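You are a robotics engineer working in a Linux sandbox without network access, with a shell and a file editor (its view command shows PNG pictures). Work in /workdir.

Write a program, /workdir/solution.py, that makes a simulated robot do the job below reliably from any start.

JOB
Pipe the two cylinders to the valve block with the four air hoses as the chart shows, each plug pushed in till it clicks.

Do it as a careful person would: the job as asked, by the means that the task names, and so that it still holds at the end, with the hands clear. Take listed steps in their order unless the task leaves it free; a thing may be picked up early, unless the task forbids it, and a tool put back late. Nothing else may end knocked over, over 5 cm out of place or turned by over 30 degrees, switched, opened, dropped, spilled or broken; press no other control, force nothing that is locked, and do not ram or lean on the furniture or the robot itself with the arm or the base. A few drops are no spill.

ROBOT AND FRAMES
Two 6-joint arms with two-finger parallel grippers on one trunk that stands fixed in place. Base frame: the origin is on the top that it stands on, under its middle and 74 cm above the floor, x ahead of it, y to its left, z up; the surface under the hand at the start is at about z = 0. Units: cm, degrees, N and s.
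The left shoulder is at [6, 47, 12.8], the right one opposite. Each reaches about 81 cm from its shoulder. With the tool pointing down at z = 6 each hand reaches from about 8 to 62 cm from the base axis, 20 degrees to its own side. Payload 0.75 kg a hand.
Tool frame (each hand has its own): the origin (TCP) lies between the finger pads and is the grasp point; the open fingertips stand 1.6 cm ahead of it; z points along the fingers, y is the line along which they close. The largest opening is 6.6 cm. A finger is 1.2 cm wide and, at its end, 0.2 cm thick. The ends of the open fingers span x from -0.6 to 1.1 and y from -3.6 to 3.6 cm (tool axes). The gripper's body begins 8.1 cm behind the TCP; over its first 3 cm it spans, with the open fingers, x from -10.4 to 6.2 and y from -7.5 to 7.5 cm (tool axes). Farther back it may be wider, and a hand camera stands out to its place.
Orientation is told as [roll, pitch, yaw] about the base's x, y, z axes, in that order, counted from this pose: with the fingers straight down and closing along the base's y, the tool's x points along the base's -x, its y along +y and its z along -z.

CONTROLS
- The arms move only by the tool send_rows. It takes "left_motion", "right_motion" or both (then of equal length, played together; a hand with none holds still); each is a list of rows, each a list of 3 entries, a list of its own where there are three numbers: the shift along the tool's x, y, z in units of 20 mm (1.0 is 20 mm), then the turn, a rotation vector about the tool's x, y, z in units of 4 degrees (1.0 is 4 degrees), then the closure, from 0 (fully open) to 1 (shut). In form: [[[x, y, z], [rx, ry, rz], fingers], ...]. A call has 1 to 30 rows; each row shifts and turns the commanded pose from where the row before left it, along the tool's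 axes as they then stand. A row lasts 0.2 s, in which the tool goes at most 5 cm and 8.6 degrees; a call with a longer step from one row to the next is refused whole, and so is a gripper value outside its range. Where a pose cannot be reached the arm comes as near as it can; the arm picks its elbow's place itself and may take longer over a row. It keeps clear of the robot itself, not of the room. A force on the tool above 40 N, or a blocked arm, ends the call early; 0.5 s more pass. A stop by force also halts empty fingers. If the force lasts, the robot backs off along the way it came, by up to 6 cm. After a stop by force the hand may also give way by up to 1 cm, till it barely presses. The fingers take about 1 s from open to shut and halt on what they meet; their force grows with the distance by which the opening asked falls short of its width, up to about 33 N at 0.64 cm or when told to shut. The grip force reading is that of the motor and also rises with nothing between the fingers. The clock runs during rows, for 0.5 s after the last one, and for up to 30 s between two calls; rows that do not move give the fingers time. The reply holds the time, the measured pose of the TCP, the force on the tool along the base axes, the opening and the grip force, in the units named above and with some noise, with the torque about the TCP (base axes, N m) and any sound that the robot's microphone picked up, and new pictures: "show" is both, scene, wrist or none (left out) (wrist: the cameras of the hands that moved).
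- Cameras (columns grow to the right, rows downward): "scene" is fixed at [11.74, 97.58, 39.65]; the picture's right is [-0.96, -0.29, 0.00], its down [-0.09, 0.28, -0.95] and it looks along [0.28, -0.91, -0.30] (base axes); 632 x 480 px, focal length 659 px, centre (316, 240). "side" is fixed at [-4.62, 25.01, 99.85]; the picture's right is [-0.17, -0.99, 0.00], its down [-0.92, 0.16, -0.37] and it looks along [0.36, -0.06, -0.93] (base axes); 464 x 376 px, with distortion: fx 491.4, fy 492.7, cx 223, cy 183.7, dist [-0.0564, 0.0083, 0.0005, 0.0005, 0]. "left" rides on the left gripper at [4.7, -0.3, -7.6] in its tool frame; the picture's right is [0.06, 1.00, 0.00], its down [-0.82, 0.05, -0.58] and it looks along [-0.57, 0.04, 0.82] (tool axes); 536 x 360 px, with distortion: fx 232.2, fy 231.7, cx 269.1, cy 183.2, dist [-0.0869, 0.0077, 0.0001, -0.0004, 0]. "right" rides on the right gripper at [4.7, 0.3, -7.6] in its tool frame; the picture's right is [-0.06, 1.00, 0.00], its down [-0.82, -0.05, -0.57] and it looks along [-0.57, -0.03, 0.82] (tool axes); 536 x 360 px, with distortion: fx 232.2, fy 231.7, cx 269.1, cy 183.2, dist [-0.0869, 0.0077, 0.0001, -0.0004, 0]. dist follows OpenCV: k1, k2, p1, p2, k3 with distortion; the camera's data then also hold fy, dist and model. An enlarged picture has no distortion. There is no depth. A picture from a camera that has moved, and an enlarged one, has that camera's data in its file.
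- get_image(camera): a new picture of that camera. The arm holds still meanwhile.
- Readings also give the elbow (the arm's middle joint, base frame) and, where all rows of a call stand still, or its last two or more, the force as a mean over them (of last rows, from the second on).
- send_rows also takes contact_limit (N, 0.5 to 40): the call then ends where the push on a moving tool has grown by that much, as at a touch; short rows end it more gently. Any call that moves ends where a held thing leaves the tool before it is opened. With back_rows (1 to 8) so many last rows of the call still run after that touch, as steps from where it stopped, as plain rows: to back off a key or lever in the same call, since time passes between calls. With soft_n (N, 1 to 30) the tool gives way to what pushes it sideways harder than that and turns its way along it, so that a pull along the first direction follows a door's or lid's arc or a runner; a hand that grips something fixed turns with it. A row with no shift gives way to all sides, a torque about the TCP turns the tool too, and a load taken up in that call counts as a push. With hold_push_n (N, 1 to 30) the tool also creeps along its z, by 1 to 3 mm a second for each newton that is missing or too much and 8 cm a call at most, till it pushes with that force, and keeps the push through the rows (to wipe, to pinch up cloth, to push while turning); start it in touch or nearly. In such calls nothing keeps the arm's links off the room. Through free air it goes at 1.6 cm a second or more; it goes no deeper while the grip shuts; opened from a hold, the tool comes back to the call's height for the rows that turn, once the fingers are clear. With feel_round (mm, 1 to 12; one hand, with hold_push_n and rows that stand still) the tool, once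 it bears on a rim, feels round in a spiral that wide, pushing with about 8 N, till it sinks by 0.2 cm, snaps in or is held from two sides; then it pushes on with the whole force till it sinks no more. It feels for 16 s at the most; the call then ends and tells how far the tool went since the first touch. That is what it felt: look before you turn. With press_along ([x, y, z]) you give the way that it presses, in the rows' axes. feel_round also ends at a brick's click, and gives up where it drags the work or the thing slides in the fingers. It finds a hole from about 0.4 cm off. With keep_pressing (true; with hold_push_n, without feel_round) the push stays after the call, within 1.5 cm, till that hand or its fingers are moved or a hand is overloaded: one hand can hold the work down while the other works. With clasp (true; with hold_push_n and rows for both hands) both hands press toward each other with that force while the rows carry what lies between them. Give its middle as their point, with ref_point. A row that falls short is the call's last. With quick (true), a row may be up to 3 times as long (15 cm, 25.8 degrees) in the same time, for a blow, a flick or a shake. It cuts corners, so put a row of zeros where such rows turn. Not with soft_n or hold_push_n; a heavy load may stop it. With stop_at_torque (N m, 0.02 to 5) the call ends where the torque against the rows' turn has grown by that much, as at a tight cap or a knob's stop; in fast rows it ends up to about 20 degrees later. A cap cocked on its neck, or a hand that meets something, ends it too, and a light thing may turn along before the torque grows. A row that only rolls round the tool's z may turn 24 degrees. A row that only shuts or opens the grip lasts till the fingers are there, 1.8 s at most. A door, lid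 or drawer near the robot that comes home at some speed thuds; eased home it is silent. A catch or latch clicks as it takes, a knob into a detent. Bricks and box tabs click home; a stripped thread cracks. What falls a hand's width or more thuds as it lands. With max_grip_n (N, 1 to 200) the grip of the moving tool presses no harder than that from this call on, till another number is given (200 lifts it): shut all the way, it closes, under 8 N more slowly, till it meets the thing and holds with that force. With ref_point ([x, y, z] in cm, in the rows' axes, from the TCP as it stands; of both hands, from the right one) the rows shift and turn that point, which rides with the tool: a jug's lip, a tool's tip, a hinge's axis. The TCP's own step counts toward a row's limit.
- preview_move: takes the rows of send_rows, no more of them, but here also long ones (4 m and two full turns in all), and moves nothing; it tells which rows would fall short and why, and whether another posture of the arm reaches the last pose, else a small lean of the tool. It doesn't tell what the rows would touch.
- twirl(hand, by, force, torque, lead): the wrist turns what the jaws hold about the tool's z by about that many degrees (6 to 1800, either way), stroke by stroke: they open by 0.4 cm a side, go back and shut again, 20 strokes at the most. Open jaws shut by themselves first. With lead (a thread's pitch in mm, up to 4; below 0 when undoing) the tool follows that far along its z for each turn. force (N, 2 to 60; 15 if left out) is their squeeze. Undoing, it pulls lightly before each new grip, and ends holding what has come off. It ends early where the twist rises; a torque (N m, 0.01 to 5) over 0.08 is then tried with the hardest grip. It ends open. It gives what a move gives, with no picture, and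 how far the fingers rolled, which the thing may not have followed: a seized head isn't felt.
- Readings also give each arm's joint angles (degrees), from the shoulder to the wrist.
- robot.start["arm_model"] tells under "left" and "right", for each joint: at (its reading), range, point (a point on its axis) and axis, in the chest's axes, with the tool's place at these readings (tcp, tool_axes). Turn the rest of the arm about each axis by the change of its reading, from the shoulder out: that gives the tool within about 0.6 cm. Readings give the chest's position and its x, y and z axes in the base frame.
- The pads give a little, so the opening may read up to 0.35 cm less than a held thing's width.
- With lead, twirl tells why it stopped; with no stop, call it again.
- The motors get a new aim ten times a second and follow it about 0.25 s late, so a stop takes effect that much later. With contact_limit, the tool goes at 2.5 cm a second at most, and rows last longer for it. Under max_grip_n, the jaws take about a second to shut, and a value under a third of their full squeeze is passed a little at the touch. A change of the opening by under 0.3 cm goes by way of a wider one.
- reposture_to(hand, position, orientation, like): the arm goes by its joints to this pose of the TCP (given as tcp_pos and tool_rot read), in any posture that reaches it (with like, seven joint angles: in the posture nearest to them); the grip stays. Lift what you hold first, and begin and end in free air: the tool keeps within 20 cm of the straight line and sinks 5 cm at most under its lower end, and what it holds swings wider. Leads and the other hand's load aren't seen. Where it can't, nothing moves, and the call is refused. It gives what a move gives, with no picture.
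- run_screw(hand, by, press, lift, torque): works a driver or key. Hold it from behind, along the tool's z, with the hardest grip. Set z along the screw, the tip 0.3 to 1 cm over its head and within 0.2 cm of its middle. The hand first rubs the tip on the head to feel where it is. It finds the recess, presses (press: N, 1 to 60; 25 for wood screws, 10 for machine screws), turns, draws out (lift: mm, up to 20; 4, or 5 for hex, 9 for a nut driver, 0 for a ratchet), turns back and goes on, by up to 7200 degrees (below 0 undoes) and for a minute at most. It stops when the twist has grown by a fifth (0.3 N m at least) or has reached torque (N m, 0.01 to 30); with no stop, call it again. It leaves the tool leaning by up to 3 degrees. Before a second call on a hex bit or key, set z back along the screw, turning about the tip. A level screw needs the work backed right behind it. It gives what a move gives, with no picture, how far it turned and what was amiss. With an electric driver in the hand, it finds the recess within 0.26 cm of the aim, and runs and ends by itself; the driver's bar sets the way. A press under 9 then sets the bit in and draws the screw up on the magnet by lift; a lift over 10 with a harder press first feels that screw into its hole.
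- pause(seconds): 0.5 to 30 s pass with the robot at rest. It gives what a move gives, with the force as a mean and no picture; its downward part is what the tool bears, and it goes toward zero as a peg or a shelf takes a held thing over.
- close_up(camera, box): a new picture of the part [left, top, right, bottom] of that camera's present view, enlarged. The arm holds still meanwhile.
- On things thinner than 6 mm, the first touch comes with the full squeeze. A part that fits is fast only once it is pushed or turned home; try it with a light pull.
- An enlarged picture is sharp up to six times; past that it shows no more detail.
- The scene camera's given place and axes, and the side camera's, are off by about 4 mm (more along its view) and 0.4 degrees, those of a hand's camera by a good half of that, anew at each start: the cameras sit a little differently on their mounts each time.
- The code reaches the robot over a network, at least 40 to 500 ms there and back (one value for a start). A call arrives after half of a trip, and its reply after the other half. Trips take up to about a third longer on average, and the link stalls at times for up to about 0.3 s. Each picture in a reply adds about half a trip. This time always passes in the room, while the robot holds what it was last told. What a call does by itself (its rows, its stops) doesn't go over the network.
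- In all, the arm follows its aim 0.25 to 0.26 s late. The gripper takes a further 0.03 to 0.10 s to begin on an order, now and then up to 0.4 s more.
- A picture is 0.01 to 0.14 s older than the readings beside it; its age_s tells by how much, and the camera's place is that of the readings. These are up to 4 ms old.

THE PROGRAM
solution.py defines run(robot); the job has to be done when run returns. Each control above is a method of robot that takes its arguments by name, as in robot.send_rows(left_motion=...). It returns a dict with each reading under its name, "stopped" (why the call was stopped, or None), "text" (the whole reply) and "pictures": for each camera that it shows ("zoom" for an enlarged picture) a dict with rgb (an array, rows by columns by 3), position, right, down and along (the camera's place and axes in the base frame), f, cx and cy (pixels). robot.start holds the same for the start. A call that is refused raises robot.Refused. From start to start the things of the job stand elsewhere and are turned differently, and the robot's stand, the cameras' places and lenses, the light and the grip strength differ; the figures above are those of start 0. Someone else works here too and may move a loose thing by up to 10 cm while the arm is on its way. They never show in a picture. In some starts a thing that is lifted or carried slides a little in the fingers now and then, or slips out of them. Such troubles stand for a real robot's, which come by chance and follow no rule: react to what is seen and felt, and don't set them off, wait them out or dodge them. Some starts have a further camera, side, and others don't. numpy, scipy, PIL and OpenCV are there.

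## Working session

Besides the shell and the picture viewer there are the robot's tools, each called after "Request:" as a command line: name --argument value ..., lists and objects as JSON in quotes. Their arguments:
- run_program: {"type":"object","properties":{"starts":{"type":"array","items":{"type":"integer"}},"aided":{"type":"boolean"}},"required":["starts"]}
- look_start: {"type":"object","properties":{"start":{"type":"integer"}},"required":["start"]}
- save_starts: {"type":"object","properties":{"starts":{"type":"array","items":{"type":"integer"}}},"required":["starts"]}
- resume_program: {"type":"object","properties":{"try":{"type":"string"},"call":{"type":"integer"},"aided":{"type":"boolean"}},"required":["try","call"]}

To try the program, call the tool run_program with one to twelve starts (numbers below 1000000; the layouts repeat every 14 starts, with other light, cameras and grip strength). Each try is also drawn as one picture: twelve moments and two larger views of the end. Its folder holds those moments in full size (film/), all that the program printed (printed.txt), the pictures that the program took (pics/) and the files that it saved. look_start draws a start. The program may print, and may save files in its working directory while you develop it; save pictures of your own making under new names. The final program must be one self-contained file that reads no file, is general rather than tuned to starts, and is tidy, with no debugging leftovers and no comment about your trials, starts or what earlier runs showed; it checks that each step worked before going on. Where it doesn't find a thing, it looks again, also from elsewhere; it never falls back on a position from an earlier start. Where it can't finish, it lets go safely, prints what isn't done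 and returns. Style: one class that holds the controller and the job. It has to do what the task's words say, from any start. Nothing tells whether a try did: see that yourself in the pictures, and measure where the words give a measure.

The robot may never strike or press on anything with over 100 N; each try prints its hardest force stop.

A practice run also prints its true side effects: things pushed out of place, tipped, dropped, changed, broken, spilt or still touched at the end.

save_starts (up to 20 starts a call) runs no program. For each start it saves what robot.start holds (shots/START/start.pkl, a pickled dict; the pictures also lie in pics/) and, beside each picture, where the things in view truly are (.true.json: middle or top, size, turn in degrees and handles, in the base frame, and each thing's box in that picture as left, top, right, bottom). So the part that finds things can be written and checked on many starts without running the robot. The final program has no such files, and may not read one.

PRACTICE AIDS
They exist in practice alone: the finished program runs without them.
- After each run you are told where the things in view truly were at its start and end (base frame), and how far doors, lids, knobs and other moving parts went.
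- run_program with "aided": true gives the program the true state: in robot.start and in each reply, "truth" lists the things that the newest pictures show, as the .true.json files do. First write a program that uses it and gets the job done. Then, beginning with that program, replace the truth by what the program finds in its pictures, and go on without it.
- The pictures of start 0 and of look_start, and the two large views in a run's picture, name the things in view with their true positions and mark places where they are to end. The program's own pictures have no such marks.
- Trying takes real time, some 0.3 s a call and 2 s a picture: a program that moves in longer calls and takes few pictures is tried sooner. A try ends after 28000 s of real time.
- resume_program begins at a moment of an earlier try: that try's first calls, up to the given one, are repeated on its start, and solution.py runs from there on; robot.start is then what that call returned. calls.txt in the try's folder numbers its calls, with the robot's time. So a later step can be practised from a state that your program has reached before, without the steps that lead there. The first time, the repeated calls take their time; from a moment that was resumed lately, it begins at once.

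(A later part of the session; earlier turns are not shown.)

Request:
run_program --starts '[10,94,38,52,66,28,0,60,33,67,5,19]' --aided true

```text
start 10: the program crashed; ended at 108 s after 69 calls; force stops 0; side effects: none; picture: runs/051_start10/film.png
truly, at the start (base frame, cm): blue air hose middle [47.8, 4.8, 0.3]; blue hose plug middle [47.9, 25.8, 0.6], turned 179.0 degrees; blue hose plug middle [47.9, -16.2, 0.6], turned 0.0 degrees; yellow air hose middle [42.2, 22.7, 0.3]; yellow hose plug middle [47.0, 43.0, 0.6], turned -11.0 degrees; yellow hose plug middle [39.3, 2.1, 0.6], turned -178.0 degrees; red air hose middle [52.8, 20.4, 0.4]; red hose plug middle [55.3, 41.1, 0.7], turned 176.0 degrees; red hose plug middle [50.8, -0.2, 0.7], turned -4.0 degrees; black air hose middle [42.8, 23.6, 0.3]; black hose plug middle [41.9, 44.5, 0.6], turned 180.0 degrees; black hose plug middle [44.3, 2.7, 0.6], turned -4.0 degrees; red fuse middle [30.8, -22.8, 1.9], turned -90.0 degrees; plug-in relay middle [36.8, -22.8, 2.0], turned -90.0 degrees; terminal plug middle [24.8, -26.0, 1.7], turned -90.0 degrees; yellow fuse middle [30.8, -27.6, 1.9], turned -90.0 degrees
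truly, at the end (base frame, cm): blue air hose middle [46.5, 6.3, 0.3]; blue hose plug middle [48.4, 27.2, 0.7], turned 170.0 degrees; blue hose plug middle [45.8, -14.7, 0.7], turned -5.0 degrees; yellow air hose middle [42.2, 22.8, 0.3]; yellow hose plug middle [47.5, 43.0, 0.7], turned -14.0 degrees; yellow hose plug middle [39.2, 2.2, 0.7], turned 179.0 degrees; red air hose middle [52.5, 43.4, 0.7]; red hose plug middle [57.6, 50.4, 0.7], turned -20.0 degrees; red hose plug middle [41.6, 49.5, 0.7], turned 73.0 degrees; black air hose middle [42.4, 24.3, 0.3]; black hose plug middle [41.5, 45.2, 0.7], turned 5.0 degrees; black hose plug middle [42.7, 3.3, 0.7], turned 179.0 degrees; terminal plug middle [24.8, -34.0, 1.7], turned -90.0 degrees; power converter middle [30.8, -37.2, 1.8], turned -90.0 degrees; logic card middle [30.8, -32.4, 2.3], turned -90.0 degrees; plug-in relay middle [36.8, -37.2, 2.0], turned -90.0 degrees
    > TROUBLE the chart has slipped in the fingers

Traceback (most recent call last):
  File "solution.py", line 3, in run
    def run(robot): S(robot).go()
                    ~~~~~~~~~~~^^
  File "/workdir/dev/exp_slip.py", line 6, in go
    s.k[0]=0; S.no=int(os.getcwd().split('start')[-1]); F.go(s)
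                                                        ~~~~^^^
  File "/workdir/dev/devlog.py", line 40, in go
    try: s.run()
         ~~~~~^^
  File "/workdir/dev/exp_free.py", line 5, in run
    print('stuck',s.free_hoses())
                  ~~~~~~~~~~~~^^
  File "/workdir/dev/p4_job.py", line 923, in free_hoses
    if not self.free_hose(colour, self if side == self.sign else self.other)]
           ~~~~~~~~~~~~~~^^^^^^^^^^^^^^^^^^^^^^^^^^^^^^^^^^^^^^^^^^^^^^^^^^^
  File "/workdir/dev/p4_job.py", line 348, in free_hose
    self.restore_chart(home, 4 if free else 2)
    ~~~~~~~~~~~~~~~~~~^^^^^^^^^^^^^^^^^^^^^^^^
  File "/workdir/dev/p4_job.py", line 233, in restore_chart
    pinch = self.plan_pinch([SQUARE_PINCH, *PINCHES])
  File "/workdir/dev/p4_job.py", line 188, in plan_pinch
    raise RuntimeError('the edge of the chart is out of reach')
RuntimeError: the edge of the chart is out of reach

start 94: the program crashed; ended at 109 s after 67 calls; force stops 1, the hardest at 40 N; side effects: none; picture: runs/051_start94/film.png
truly, at the start (base frame, cm): blue air hose middle [47.8, 4.8, 0.3]; blue hose plug middle [47.9, 25.8, 0.6], turned 179.0 degrees; blue hose plug middle [47.9, -16.2, 0.6], turned 0.0 degrees; yellow air hose middle [42.2, 22.7, 0.3]; yellow hose plug middle [47.0, 43.0, 0.6], turned -11.0 degrees; yellow hose plug middle [39.3, 2.1, 0.6], turned -178.0 degrees; red air hose middle [52.8, 20.4, 0.4]; red hose plug middle [55.3, 41.1, 0.7], turned 176.0 degrees; red hose plug middle [50.8, -0.2, 0.7], turned -4.0 degrees; black air hose middle [42.8, 23.6, 0.3]; black hose plug middle [41.9, 44.5, 0.6], turned 180.0 degrees; black hose plug middle [44.3, 2.7, 0.6], turned -4.0 degrees; red fuse middle [30.8, -22.8, 1.9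], turned -90.0 degrees; plug-in relay middle [36.8, -22.8, 2.0], turned -90.0 degrees; terminal plug middle [24.8, -26.0, 1.7], turned -90.0 degrees; yellow fuse middle [30.8, -27.6, 1.9], turned -90.0 degrees
truly, at the end (base frame, cm): blue air hose middle [46.7, 6.5, 0.2]; blue hose plug middle [46.5, 27.5, 0.7], turned 9.0 degrees; blue hose plug middle [47.6, -14.5, 0.7], turned -175.0 degrees; yellow air hose middle [41.9, 22.7, 0.4]; yellow hose plug middle [47.1, 43.0, 0.7], turned -17.0 degrees; yellow hose plug middle [39.2, 2.1, 0.6], turned -178.0 degrees; red air hose middle [53.4, 45.2, 1.5]; red hose plug middle [58.8, 51.2, 0.7], turned -27.0 degrees; red hose plug middle [43.0, 49.1, 0.9], turned 113.0 degrees; black air hose middle [41.9, 23.8, 0.3]; black hose plug middle [42.7, 44.8, 0.7], turned -178.0 degrees; black hose plug middle [40.6, 2.9, 0.7], turned -3.0 degrees; terminal plug middle [24.8, -34.0, 1.7], turned -90.0 degrees; power converter middle [30.8, -37.2, 1.8], turned -90.0 degrees; logic card middle [30.8, -32.4, 2.3], turned -90.0 degrees; plug-in relay middle [36.8, -37.2, 2.0], turned -90.0 degrees
    > TROUBLE the chart has slipped in the fingers
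    > TROUBLE stopped in row 5 (right hand): the force on the tool passed its limit at 40 N (the readings are from after the stop); the commanded pose
Traceback (most recent call last):
  File "solution.py", line 3, in run
    def run(robot): S(robot).go()
                    ~~~~~~~~~~~^^
  File "/workdir/dev/exp_slip.py", line 6, in go
    s.k[0]=0; S.no=int(os.getcwd().split('start')[-1]); F.go(s)
                                                        ~~~~^^^
  File "/workdir/dev/devlog.py", line 40, in go
    try: s.run()
         ~~~~~^^
  File "/workdir/dev/exp_free.py", line 5, in run
    print('stuck',s.free_hoses())
                  ~~~~~~~~~~~~^^
  File "/workdir/dev/p4_job.py", line 923, in free_hoses
    if not self.free_hose(colour, self if side == self.sign else self.other)]
           ~~~~~~~~~~~~~~^^^^^^^^^^^^^^^^^^^^^^^^^^^^^^^^^^^^^^^^^^^^^^^^^^^
  File "/workdir/dev/p4_job.py", line 348, in free_hose
    self.restore_chart(home, 4 if free else 2)
    ~~~~~~~~~~~~~~~~~~^^^^^^^^^^^^^^^^^^^^^^^^
  File "/workdir/dev/p4_job.py", line 233, in restore_chart
    pinch = self.plan_pinch([SQUARE_PINCH, *PINCHES])
  File "/workdir/dev/p4_job.py", line 188, in plan_pinch
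    raise RuntimeError('the edge of the chart is out of reach')
RuntimeError: the edge of the chart is out of reach

start 38: the program ran to its end; ended at 318 s after 183 calls; force stops 0; side effects: none; picture: runs/051_start38/film.png
truly, at the start (base frame, cm): blue air hose middle [47.8, 4.8, 0.3]; blue hose plug middle [48.0, 25.8, 0.6], turned 179.0 degrees; blue hose plug middle [47.9, -16.2, 0.6], turned 0.0 degrees; yellow air hose middle [42.2, 22.7, 0.3]; yellow hose plug middle [47.0, 43.0, 0.6], turned -11.0 degrees; yellow hose plug middle [39.3, 2.1, 0.6], turned -178.0 degrees; red air hose middle [52.8, 20.4, 0.4]; red hose plug middle [55.3, 41.1, 0.7], turned 176.0 degrees; red hose plug middle [50.8, -0.3, 0.7], turned -4.0 degrees; black air hose middle [42.8, 23.5, 0.3]; black hose plug middle [41.9, 44.5, 0.6], turned 180.0 degrees; black hose plug middle [44.3, 2.7, 0.6], turned -4.0 degrees; red fuse middle [30.8, -22.8, 1.9], turned -90.0 degrees; plug-in relay middle [36.8, -22.8, 2.0], turned -90.0 degrees; terminal plug middle [24.8, -26.0, 1.7], turned -90.0 degrees; yellow fuse middle [30.8, -27.6, 1.9], turned -90.0 degrees
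truly, at the end (base frame, cm): blue air hose middle [45.8, 6.6, 0.3]; blue hose plug middle [49.3, 27.2, 0.7], turned 174.0 degrees; blue hose plug middle [41.3, -13.9, 0.7], turned -15.0 degrees; yellow air hose middle [42.1, 25.1, 0.3]; yellow hose plug middle [45.5, 45.7, 0.7], turned -8.0 degrees; yellow hose plug middle [39.3, 4.3, 0.7], turned 173.0 degrees; red air hose middle [46.8, 21.5, 1.2]; red hose plug middle [43.1, 40.6, 0.7], turned -10.0 degrees; red hose plug middle [48.0, 2.3, 1.1], turned -37.0 degrees; black air hose middle [41.8, 24.0, 0.3]; black hose plug middle [41.9, 44.9, 0.7], turned -178.0 degrees; black hose plug middle [40.5, 3.0, 0.7], turned -6.0 degrees; terminal plug middle [24.8, -34.0, 1.7], turned -90.0 degrees; power converter middle [30.8, -37.2, 1.8], turned -90.0 degrees; logic card middle [30.8, -32.4, 2.3], turned -90.0 degrees; plug-in relay middle [36.8, -37.2, 2.0], turned -90.0 degrees
    > TROUBLE the chart has slipped in the fingers
    > TROUBLE the hose could not be taken
DONE

start 52: the program ran to its end; ended at 210 s after 159 calls; force stops 0; side effects: none; picture: runs/051_start52/film.png
truly, at the start (base frame, cm): blue air hose middle [47.8, 4.8, 0.3]; blue hose plug middle [47.9, 25.8, 0.6], turned 179.0 degrees; blue hose plug middle [47.9, -16.2, 0.6], turned 0.0 degrees; yellow air hose middle [42.2, 22.7, 0.3]; yellow hose plug middle [47.0, 43.0, 0.6], turned -11.0 degrees; yellow hose plug middle [39.3, 2.1, 0.6], turned -178.0 degrees; red air hose middle [52.8, 20.4, 0.4]; red hose plug middle [55.3, 41.1, 0.7], turned 176.0 degrees; red hose plug middle [50.8, -0.2, 0.7], turned -4.0 degrees; black air hose middle [42.8, 23.6, 0.3]; black hose plug middle [41.9, 44.5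, 0.6], turned 180.0 degrees; black hose plug middle [44.3, 2.7, 0.6], turned -4.0 degrees; red fuse middle [30.8, -22.8, 1.9], turned -90.0 degrees; plug-in relay middle [36.8, -22.8, 2.0], turned -90.0 degrees; terminal plug middle [24.8, -26.0, 1.7], turned -90.0 degrees; yellow fuse middle [30.8, -27.6, 1.9], turned -90.0 degrees
truly, at the end (base frame, cm): blue air hose middle [47.3, 6.2, 0.3]; blue hose plug middle [47.7, 27.1, 0.7], turned -13.0 degrees; blue hose plug middle [48.3, -14.7, 0.7], turned -176.0 degrees; yellow air hose middle [41.9, 22.7, 0.4]; yellow hose plug middle [47.0, 43.0, 0.7], turned -16.0 degrees; yellow hose plug middle [39.1, 2.1, 0.6], turned -179.0 degrees; red air hose middle [47.1, 13.5, 0.7]; red hose plug middle [54.0, 28.7, 0.7], turned 138.0 degrees; red hose plug middle [41.5, 6.9, 0.7], turned -147.0 degrees; black air hose middle [41.1, 24.0, 0.3]; black hose plug middle [39.4, 44.6, 0.7], turned 14.0 degrees; black hose plug middle [40.4, 3.1, 0.7], turned -174.0 degrees; power converter middle [30.8, -37.2, 1.8], turned -90.0 degrees; terminal plug middle [24.8, -34.0, 1.7], turned -90.0 degrees; logic card middle [30.8, -32.4, 2.3], turned -90.0 degrees; plug-in relay middle [36.8, -37.2, 2.0], turned -90.0 degrees
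DONE

start 66: the program ran to its end; ended at 295 s after 188 calls; force stops 0; side effects: none; picture: runs/051_start66/film.png
truly, at the start (base frame, cm): blue air hose middle [47.8, 4.8, 0.3]; blue hose plug middle [47.9, 25.8, 0.6], turned 179.0 degrees; blue hose plug middle [47.9, -16.2, 0.6], turned 0.0 degrees; yellow air hose middle [42.2, 22.7, 0.3]; yellow hose plug middle [47.0, 43.0, 0.6], turned -11.0 degrees; yellow hose plug middle [39.3, 2.1, 0.6], turned -178.0 degrees; red air hose middle [52.8, 20.4, 0.4]; red hose plug middle [55.3, 41.1, 0.7], turned 176.0 degrees; red hose plug middle [50.8, -0.2, 0.7], turned -4.0 degrees; black air hose middle [42.8, 23.6, 0.3]; black hose plug middle [41.9, 44.5, 0.6], turned 180.0 degrees; black hose plug middle [44.3, 2.7, 0.6], turned -4.0 degrees; plug-in relay middle [36.8, -22.8, 2.0], turned -90.0 degrees; red fuse middle [30.8, -22.8, 1.9], turned -90.0 degrees; plug-in relay middle [36.8, -27.6, 2.0], turned -90.0 degrees; yellow fuse middle [30.8, -27.6, 1.9], turned -90.0 degrees
truly, at the end (base frame, cm): blue air hose middle [48.9, 6.0, 0.3]; blue hose plug middle [48.4, 26.9, 0.7], turned -5.0 degrees; blue hose plug middle [53.5, -14.2, 0.7], turned -162.0 degrees; yellow air hose middle [41.6, 22.8, 0.4]; yellow hose plug middle [46.0, 43.3, 0.6], turned -14.0 degrees; yellow hose plug middle [39.1, 2.1, 0.7], turned -178.0 degrees; red air hose middle [52.0, 34.7, 2.7]; red hose plug middle [57.4, 41.0, 0.9], turned -25.0 degrees; red hose plug middle [48.0, 44.4, 0.9], turned 145.0 degrees; black air hose middle [41.9, 24.8, 0.3]; black hose plug middle [42.9, 45.8, 0.7], turned -1.0 degrees; black hose plug middle [40.7, 3.8, 0.7], turned -4.0 degrees; power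 converter middle [30.8, -37.2, 1.8], turned -90.0 degrees; terminal plug middle [24.8, -34.0, 1.7], turned -90.0 degrees; logic card middle [30.8, -32.4, 2.3], turned -90.0 degrees; plug-in relay middle [36.8, -37.2, 2.0], turned -90.0 degrees
    > TROUBLE the hose could not be taken
    > TROUBLE the hose could not be taken
    > TROUBLE the hose could not be taken
    > TROUBLE the hose could not be taken
    > TROUBLE the hose could not be taken
DONE

start 28: the program crashed; ended at 206 s after 133 calls; force stops 0; side effects: none; picture: runs/051_start28/film.png
truly, at the start (base frame, cm): blue air hose middle [42.7, 6.4, 0.3]; blue hose plug middle [43.2, 27.4, 0.6], turned 179.0 degrees; blue hose plug middle [42.2, -14.6, 0.6], turned 0.0 degrees; yellow air hose middle [38.1, 21.1, 0.3]; yellow hose plug middle [39.2, 42.0, 0.6], turned -4.0 degrees; yellow hose plug middle [36.8, 0.2, 0.6], turned 177.0 degrees; red air hose middle [48.9, 21.5, 0.4]; red hose plug middle [51.7, 42.2, 0.7], turned -12.0 degrees; red hose plug middle [46.3, 0.8, 0.6], turned 175.0 degrees; black air hose middle [41.3, 12.6, 0.5]; black hose plug middle [40.8, 33.6, 0.6], turned -180.0 degrees; black hose plug middle [45.4, -7.7, 0.6], turned 19.0 degrees; plug-in relay middle [31.8, -37.2, 2.0], turned -90.0 degrees; relay unit chassis middle [30.3, -56.0, 4.1], turned -90.0 degrees; plug-in relay middle [31.8, -32.4, 2.0], turned -90.0 degrees; power converter middle [25.8, -37.2, 1.8], turned -90.0 degrees
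truly, at the end (base frame, cm): blue air hose middle [35.2, 5.3, 0.2]; blue hose plug middle [36.5, 26.1, 0.9], turned 63.0 degrees; blue hose plug middle [28.9, -14.2, 0.7], turned 144.0 degrees; yellow air hose middle [35.2, 22.2, 0.3]; yellow hose plug middle [39.3, 42.7, 0.7], turned -16.0 degrees; yellow hose plug middle [33.5, 1.3, 0.6], turned 177.0 degrees; red air hose middle [39.5, 29.9, 1.5]; red hose plug middle [45.3, 38.9, 0.7], turned -43.0 degrees; red hose plug middle [42.4, 40.5, 1.0], turned 14.0 degrees; black air hose middle [35.3, 14.3, 0.3]; black hose plug middle [38.7, 34.8, 0.7], turned 157.0 degrees; black hose plug middle [31.6, -6.1, 1.6], turned 21.0 degrees; power converter middle [25.8, -37.2, 1.8], turned -90.0 degrees; plug-in relay middle [31.8, -37.2, 2.0], turned -90.0 degrees; logic card middle [25.8, -32.4, 2.3], turned -90.0 degrees; terminal plug middle [19.8, -34.0, 1.7], turned -90.0 degrees
    > TROUBLE the chart has slipped in the fingers
    > TROUBLE the chart could not be held

Traceback (most recent call last):
  File "solution.py", line 3, in run
    def run(robot): S(robot).go()
                    ~~~~~~~~~~~^^
  File "/workdir/dev/exp_slip.py", line 6, in go
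    s.k[0]=0; S.no=int(os.getcwd().split('start')[-1]); F.go(s)
                                                        ~~~~^^^
  File "/workdir/dev/devlog.py", line 40, in go
    try: s.run()
         ~~~~~^^
  File "/workdir/dev/exp_free.py", line 5, in run
    print('stuck',s.free_hoses())
                  ~~~~~~~~~~~~^^
  File "/workdir/dev/p4_job.py", line 923, in free_hoses
    if not self.free_hose(colour, self if side == self.sign else self.other)]
           ~~~~~~~~~~~~~~^^^^^^^^^^^^^^^^^^^^^^^^^^^^^^^^^^^^^^^^^^^^^^^^^^^
  File "/workdir/dev/p4_job.py", line 348, in free_hose
    self.restore_chart(home, 4 if free else 2)
    ~~~~~~~~~~~~~~~~~~^^^^^^^^^^^^^^^^^^^^^^^^
  File "/workdir/dev/p4_job.py", line 228, in restore_chart
    self.read_chart()
    ~~~~~~~~~~~~~~~^^
  File "/workdir/dev/p4_job.py", line 48, in read_chart
    raise RuntimeError('the chart could not be read')
RuntimeError: the chart could not be read

start 0: the program ran to its end; ended at 337 s after 174 calls; force stops 0; side effects: none; picture: runs/051_start0/film.png
truly, at the start (base frame, cm): blue air hose middle [42.6, 6.4, 0.3]; blue hose plug middle [43.2, 27.4, 0.6], turned 179.0 degrees; blue hose plug middle [42.2, -14.5, 0.6], turned 0.0 degrees; yellow air hose middle [38.0, 21.1, 0.3]; yellow hose plug middle [39.2, 42.0, 0.6], turned -4.0 degrees; yellow hose plug middle [36.8, 0.2, 0.6], turned 177.0 degrees; red air hose middle [48.9, 21.5, 0.4]; red hose plug middle [51.7, 42.2, 0.7], turned -12.0 degrees; red hose plug middle [46.3, 0.8, 0.6], turned 175.0 degrees; black air hose middle [41.3, 12.7, 0.5]; black hose plug middle [40.7, 33.6, 0.6], turned -180.0 degrees; black hose plug middle [45.4, -7.7, 0.6], turned 19.0 degrees; air line chart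 middle [58.2, 15.1, 13.3], turned -90.0 degrees; plug-in relay middle [31.8, -22.8, 2.0], turned -90.0 degrees; red fuse middle [25.8, -22.8, 1.9], turned -90.0 degrees; terminal plug middle [19.8, -26.0, 1.7], turned -90.0 degrees
truly, at the end (base frame, cm): blue air hose middle [42.6, 6.4, 0.3]; blue hose plug middle [43.1, 27.4, 0.7], turned 173.0 degrees; blue hose plug middle [42.2, -14.5, 0.7], turned 179.0 degrees; yellow air hose middle [38.1, 21.1, 0.3]; yellow hose plug middle [39.1, 42.1, 0.6], turned -3.0 degrees; yellow hose plug middle [36.8, 0.2, 0.7], turned 177.0 degrees; red air hose middle [50.5, 28.6, 2.3]; red hose plug middle [56.5, 42.0, 0.7], turned 163.0 degrees; red hose plug middle [48.4, 31.6, 1.2], turned 122.0 degrees; black air hose middle [41.2, 12.7, 0.4]; black hose plug middle [40.2, 33.6, 0.7], turned 0.0 degrees; black hose plug middle [44.9, -7.8, 0.7], turned -159.0 degrees; power converter middle [25.8, -37.2, 1.8], turned -90.0 degrees; plug-in relay middle [31.8, -37.2, 2.0], turned -90.0 degrees; logic card middle [25.8, -32.4, 2.3], turned -90.0 degrees; terminal plug middle [19.8, -34.0, 1.7], turned -90.0 degrees
    > TROUBLE the chart could not be held
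    > TROUBLE the hose could not be taken
    > TROUBLE the hose could not be taken
    > TROUBLE the hose could not be taken
    > TROUBLE the hose could not be taken
DONE

start 60: the program ran to its end; ended at 244 s after 143 calls; force stops 0; side effects: none; picture: runs/051_start60/film.png
truly, at the start (base frame, cm): blue air hose middle [41.7, 24.6, 0.5]; blue hose plug middle [38.6, 45.0, 0.7], turned 14.0 degrees; blue hose plug middle [38.8, 4.2, 0.7], turned 168.0 degrees; yellow air hose middle [39.7, 7.8, 0.4]; yellow hose plug middle [34.8, 27.7, 0.6], turned 26.0 degrees; yellow hose plug middle [40.5, -13.1, 0.6], turned -179.0 degrees; red air hose middle [47.7, 21.4, 0.4]; red hose plug middle [50.6, 42.0, 0.7], turned 176.0 degrees; red hose plug middle [45.5, 0.7, 0.6], turned -5.0 degrees; black air hose middle [38.0, 13.6, 0.4]; black hose plug middle [46.9, 32.2, 0.7], turned 147.0 degrees; black hose plug middle [36.0, -6.6, 0.6], turned 7.0 degrees; plug-in relay middle [31.8, -22.8, 2.0], turned -90.0 degrees; red fuse middle [25.8, -22.8, 1.9], turned -90.0 degrees; terminal plug middle [19.8, -26.0, 1.7], turned -90.0 degrees; plug-in relay middle [31.8, -27.6, 2.0], turned -90.0 degrees
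truly, at the end (base frame, cm): blue air hose middle [40.6, 24.8, 0.5]; blue hose plug middle [38.7, 45.2, 0.7], turned 15.0 degrees; blue hose plug middle [35.8, 4.9, 0.7], turned -22.0 degrees; yellow air hose middle [39.4, 7.8, 0.4]; yellow hose plug middle [35.9, 28.4, 0.7], turned 15.0 degrees; yellow hose plug middle [40.4, -13.1, 0.7], turned -179.0 degrees; red air hose middle [39.8, 3.8, 1.4]; red hose plug middle [46.2, 16.1, 0.7], turned -44.0 degrees; red hose plug middle [35.6, 8.3, 0.9], turned 172.0 degrees; black air hose middle [37.2, 16.0, 0.3]; black hose plug middle [42.4, 36.3, 0.7], turned 174.0 degrees; black hose plug middle [33.7, -4.5, 0.7], turned -3.0 degrees; power converter middle [25.8, -37.2, 1.8], turned -90.0 degrees; logic card middle [25.8, -32.4, 2.3], turned -90.0 degrees; plug-in relay middle [31.8, -37.2, 2.0], turned -90.0 degrees; terminal plug middle [19.8, -34.0, 1.7], turned -90.0 degrees
    > TROUBLE the chart has slipped in the fingers
DONE

start 33: the program ran to its end; ended at 265 s after 141 calls; force stops 0; side effects: none; picture: runs/051_start33/film.png
truly, at the start (base frame, cm): blue air hose middle [47.0, 8.8, 0.4]; blue hose plug middle [42.5, 29.0, 0.6], turned -158.0 degrees; blue hose plug middle [52.3, -11.0, 0.7], turned 14.0 degrees; yellow air hose middle [36.9, 22.0, 0.3]; yellow hose plug middle [37.1, 43.0, 0.6], turned -1.0 degrees; yellow hose plug middle [36.5, 1.0, 0.6], turned 179.0 degrees; red air hose middle [46.2, 20.1, 0.3]; red hose plug middle [45.8, 41.0, 0.6], turned 2.0 degrees; red hose plug middle [46.4, -0.9, 0.6], turned -179.0 degrees; black air hose middle [40.4, 20.5, 0.3]; black hose plug middle [40.6, 41.4, 0.7], turned 179.0 degrees; black hose plug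 middle [40.1, -0.5, 0.7], turned -1.0 degrees; plug-in relay middle [31.8, -22.8, 2.0], turned -90.0 degrees; red fuse middle [25.8, -22.8, 1.9], turned -90.0 degrees; plug-in relay middle [31.8, -27.6, 2.0], turned -90.0 degrees; terminal plug middle [19.8, -26.0, 1.7], turned -90.0 degrees
truly, at the end (base frame, cm): blue air hose middle [38.3, -8.4, 0.9]; blue hose plug middle [20.1, -12.4, 0.7], turned 97.0 degrees; blue hose plug middle [54.6, -3.1, 1.0], turned -83.0 degrees; yellow air hose middle [36.9, 22.0, 0.3]; yellow hose plug middle [37.2, 43.0, 0.7], turned -1.0 degrees; yellow hose plug middle [36.5, 1.0, 0.7], turned 180.0 degrees; red air hose middle [45.3, 19.9, 0.3]; red hose plug middle [45.9, 40.9, 0.7], turned 2.0 degrees; red hose plug middle [42.6, -0.9, 0.7], turned -9.0 degrees; black air hose middle [38.3, 18.2, 0.3]; black hose plug middle [40.5, 39.0, 0.7], turned -11.0 degrees; black hose plug middle [40.3, -2.4, 0.7], turned -167.0 degrees; power converter middle [25.8, -37.2, 1.8], turned -90.0 degrees; logic card middle [25.8, -32.4, 2.3], turned -90.0 degrees; plug-in relay middle [31.8, -37.2, 2.0], turned -90.0 degrees; terminal plug middle [19.8, -34.0, 1.7], turned -90.0 degrees
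    > TROUBLE the hose could not be taken
    > TROUBLE the hose could not be taken
    > TROUBLE the hose could not be taken
    > TROUBLE the hose could not be taken
    > TROUBLE the hose could not be taken
DONE

start 67: the program ran to its end; ended at 292 s after 186 calls; force stops 1, the hardest at 40 N; side effects: none; picture: runs/051_start67/film.png
truly, at the start (base frame, cm): blue air hose middle [44.1, 6.8, 0.3]; blue hose plug middle [43.0, 27.7, 0.6], turned -177.0 degrees; blue hose plug middle [45.4, -14.2, 0.6], turned 3.0 degrees; yellow air hose middle [35.5, 14.9, 1.4]; yellow hose plug middle [31.8, 34.9, 1.9], turned -104.0 degrees; yellow hose plug middle [36.7, -5.9, 0.6], turned 0.0 degrees; red air hose middle [47.7, 21.4, 0.4]; red hose plug middle [50.2, 42.1, 0.7], turned -16.0 degrees; red hose plug middle [45.5, 0.7, 0.7], turned 173.0 degrees; black air hose middle [38.0, 23.2, 0.3]; black hose plug middle [36.0, 44.1, 0.6], turned -171.0 degrees; black hose plug middle [40.0, 2.3, 0.6], turned 5.0 degrees; plug-in relay middle [31.8, -37.2, 2.0], turned -90.0 degrees; relay unit chassis middle [30.3, -56.0, 4.1], turned -90.0 degrees; plug-in relay middle [31.8, -32.4, 2.0], turned -90.0 degrees; main board middle [43.8, -30.0, 2.5], turned -90.0 degrees
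truly, at the end (base frame, cm): blue air hose middle [43.7, 7.9, 0.3]; blue hose plug middle [43.2, 28.9, 0.7], turned 2.0 degrees; blue hose plug middle [45.1, -13.0, 0.7], turned 9.0 degrees; yellow air hose middle [35.2, 16.5, 0.4]; yellow hose plug middle [32.0, 37.1, 1.5], turned -162.0 degrees; yellow hose plug middle [36.4, -4.4, 0.7], turned 0.0 degrees; red air hose middle [49.0, 36.8, 1.3]; red hose plug middle [58.8, 38.6, 0.7], turned -43.0 degrees; red hose plug middle [39.7, 48.5, 1.0], turned 159.0 degrees; black air hose middle [37.7, 24.4, 0.3]; black hose plug middle [37.9, 45.3, 0.7], turned -2.0 degrees; black hose plug middle [38.5, 3.4, 0.7], turned -177.0 degrees; power converter middle [25.8, -37.2, 1.8], turned -90.0 degrees; plug-in relay middle [31.8, -37.2, 2.0], turned -90.0 degrees; logic card middle [25.8, -32.4, 2.3], turned -90.0 degrees; terminal plug middle [19.8, -34.0, 1.7], turned -90.0 degrees
    > TROUBLE the hose could not be taken
    > TROUBLE the hose could not be taken
    > TROUBLE the hose could not be taken
    > TROUBLE the hose could not be taken
    > TROUBLE the hose could not be taken
DONE

start 5: the program ran to its end; ended at 276 s after 142 calls; force stops 0; side effects: none; picture: runs/051_start5/film.png
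truly, at the start (base frame, cm): blue air hose middle [47.0, 8.8, 0.4]; blue hose plug middle [42.5, 29.0, 0.6], turned -158.0 degrees; blue hose plug middle [52.3, -11.0, 0.7], turned 14.0 degrees; yellow air hose middle [36.9, 22.0, 0.3]; yellow hose plug middle [37.1, 43.0, 0.6], turned -1.0 degrees; yellow hose plug middle [36.5, 1.0, 0.6], turned 179.0 degrees; red air hose middle [46.2, 20.1, 0.3]; red hose plug middle [45.8, 41.0, 0.6], turned 2.0 degrees; red hose plug middle [46.4, -0.9, 0.6], turned -179.0 degrees; black air hose middle [40.4, 20.5, 0.3]; black hose plug middle [40.6, 41.4, 0.7], turned 179.0 degrees; black hose plug middle [40.1, -0.5, 0.7], turned -1.0 degrees; plug-in relay middle [31.8, -37.2, 2.0], turned -90.0 degrees; relay unit chassis middle [30.3, -56.0, 4.1], turned -90.0 degrees; plug-in relay middle [31.8, -32.4, 2.0], turned -90.0 degrees; power converter middle [25.8, -37.2, 1.8], turned -90.0 degrees
truly, at the end (base frame, cm): blue air hose middle [38.7, -9.4, 1.5]; blue hose plug middle [20.7, -14.6, 0.7], turned 94.0 degrees; blue hose plug middle [54.6, -4.0, 1.0], turned 81.0 degrees; yellow air hose middle [36.9, 22.0, 0.3]; yellow hose plug middle [37.2, 43.0, 0.7], turned -1.0 degrees; yellow hose plug middle [36.6, 1.0, 0.7], turned 179.0 degrees; red air hose middle [45.6, 20.0, 0.3]; red hose plug middle [45.9, 41.0, 0.7], turned 2.0 degrees; red hose plug middle [43.7, -0.9, 0.7], turned -5.0 degrees; black air hose middle [38.6, 18.5, 0.3]; black hose plug middle [40.5, 39.3, 0.7], turned -9.0 degrees; black hose plug middle [40.3, -2.1, 0.7], turned -169.0 degrees; power converter middle [25.8, -37.2, 1.8], turned -90.0 degrees; logic card middle [25.8, -32.4, 2.3], turned -90.0 degrees; plug-in relay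 middle [31.8, -37.2, 2.0], turned -90.0 degrees; terminal plug middle [19.8, -34.0, 1.7], turned -90.0 degrees
    > TROUBLE the hose could not be taken
    > TROUBLE the hose could not be taken
    > TROUBLE the hose could not be taken
    > TROUBLE the hose could not be taken
    > TROUBLE the hose could not be taken
DONE

start 19: the program ran to its end; ended at 227 s after 123 calls; force stops 0; side effects: none; picture: runs/051_start19/film.png
truly, at the start (base frame, cm): blue air hose middle [47.0, 8.8, 0.4]; blue hose plug middle [42.5, 29.0, 0.6], turned -158.0 degrees; blue hose plug middle [52.3, -11.0, 0.7], turned 14.0 degrees; yellow air hose middle [36.9, 22.0, 0.3]; yellow hose plug middle [37.1, 43.0, 0.6], turned -1.0 degrees; yellow hose plug middle [36.5, 1.0, 0.6], turned 179.0 degrees; red air hose middle [46.2, 20.1, 0.3]; red hose plug middle [45.8, 41.0, 0.6], turned 2.0 degrees; red hose plug middle [46.4, -0.9, 0.6], turned -179.0 degrees; black air hose middle [40.4, 20.5, 0.3]; black hose plug middle [40.6, 41.4, 0.7], turned 179.0 degrees; black hose plug middle [40.1, -0.5, 0.7], turned -1.0 degrees; plug-in relay middle [31.8, -37.2, 2.0], turned -90.0 degrees; relay unit chassis middle [30.3, -56.0, 4.1], turned -90.0 degrees; plug-in relay middle [31.8, -32.4, 2.0], turned -90.0 degrees; power converter middle [25.8, -37.2, 1.8], turned -90.0 degrees
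truly, at the end (base frame, cm): blue air hose middle [43.0, 4.1, 2.0]; blue hose plug middle [37.6, -6.2, 0.7], turned 175.0 degrees; blue hose plug middle [45.1, -6.0, 0.8], turned 3.0 degrees; yellow air hose middle [36.8, 22.0, 0.3]; yellow hose plug middle [37.2, 43.0, 0.7], turned -1.0 degrees; yellow hose plug middle [36.5, 1.0, 0.7], turned -177.0 degrees; red air hose middle [45.2, 19.8, 0.3]; red hose plug middle [45.9, 40.8, 0.7], turned 2.0 degrees; red hose plug middle [42.6, -1.0, 0.7], turned -2.0 degrees; black air hose middle [39.8, 20.4, 0.3]; black hose plug middle [40.6, 41.4, 0.7], turned 45.0 degrees; black hose plug middle [40.1, -0.5, 0.7], turned 6.0 degrees; power converter middle [25.8, -37.2, 1.8], turned -90.0 degrees; logic card middle [25.8, -32.4, 2.3], turned -90.0 degrees; plug-in relay middle [31.8, -37.2, 2.0], turned -90.0 degrees; terminal plug middle [19.8, -34.0, 1.7], turned -90.0 degrees
DONE
```

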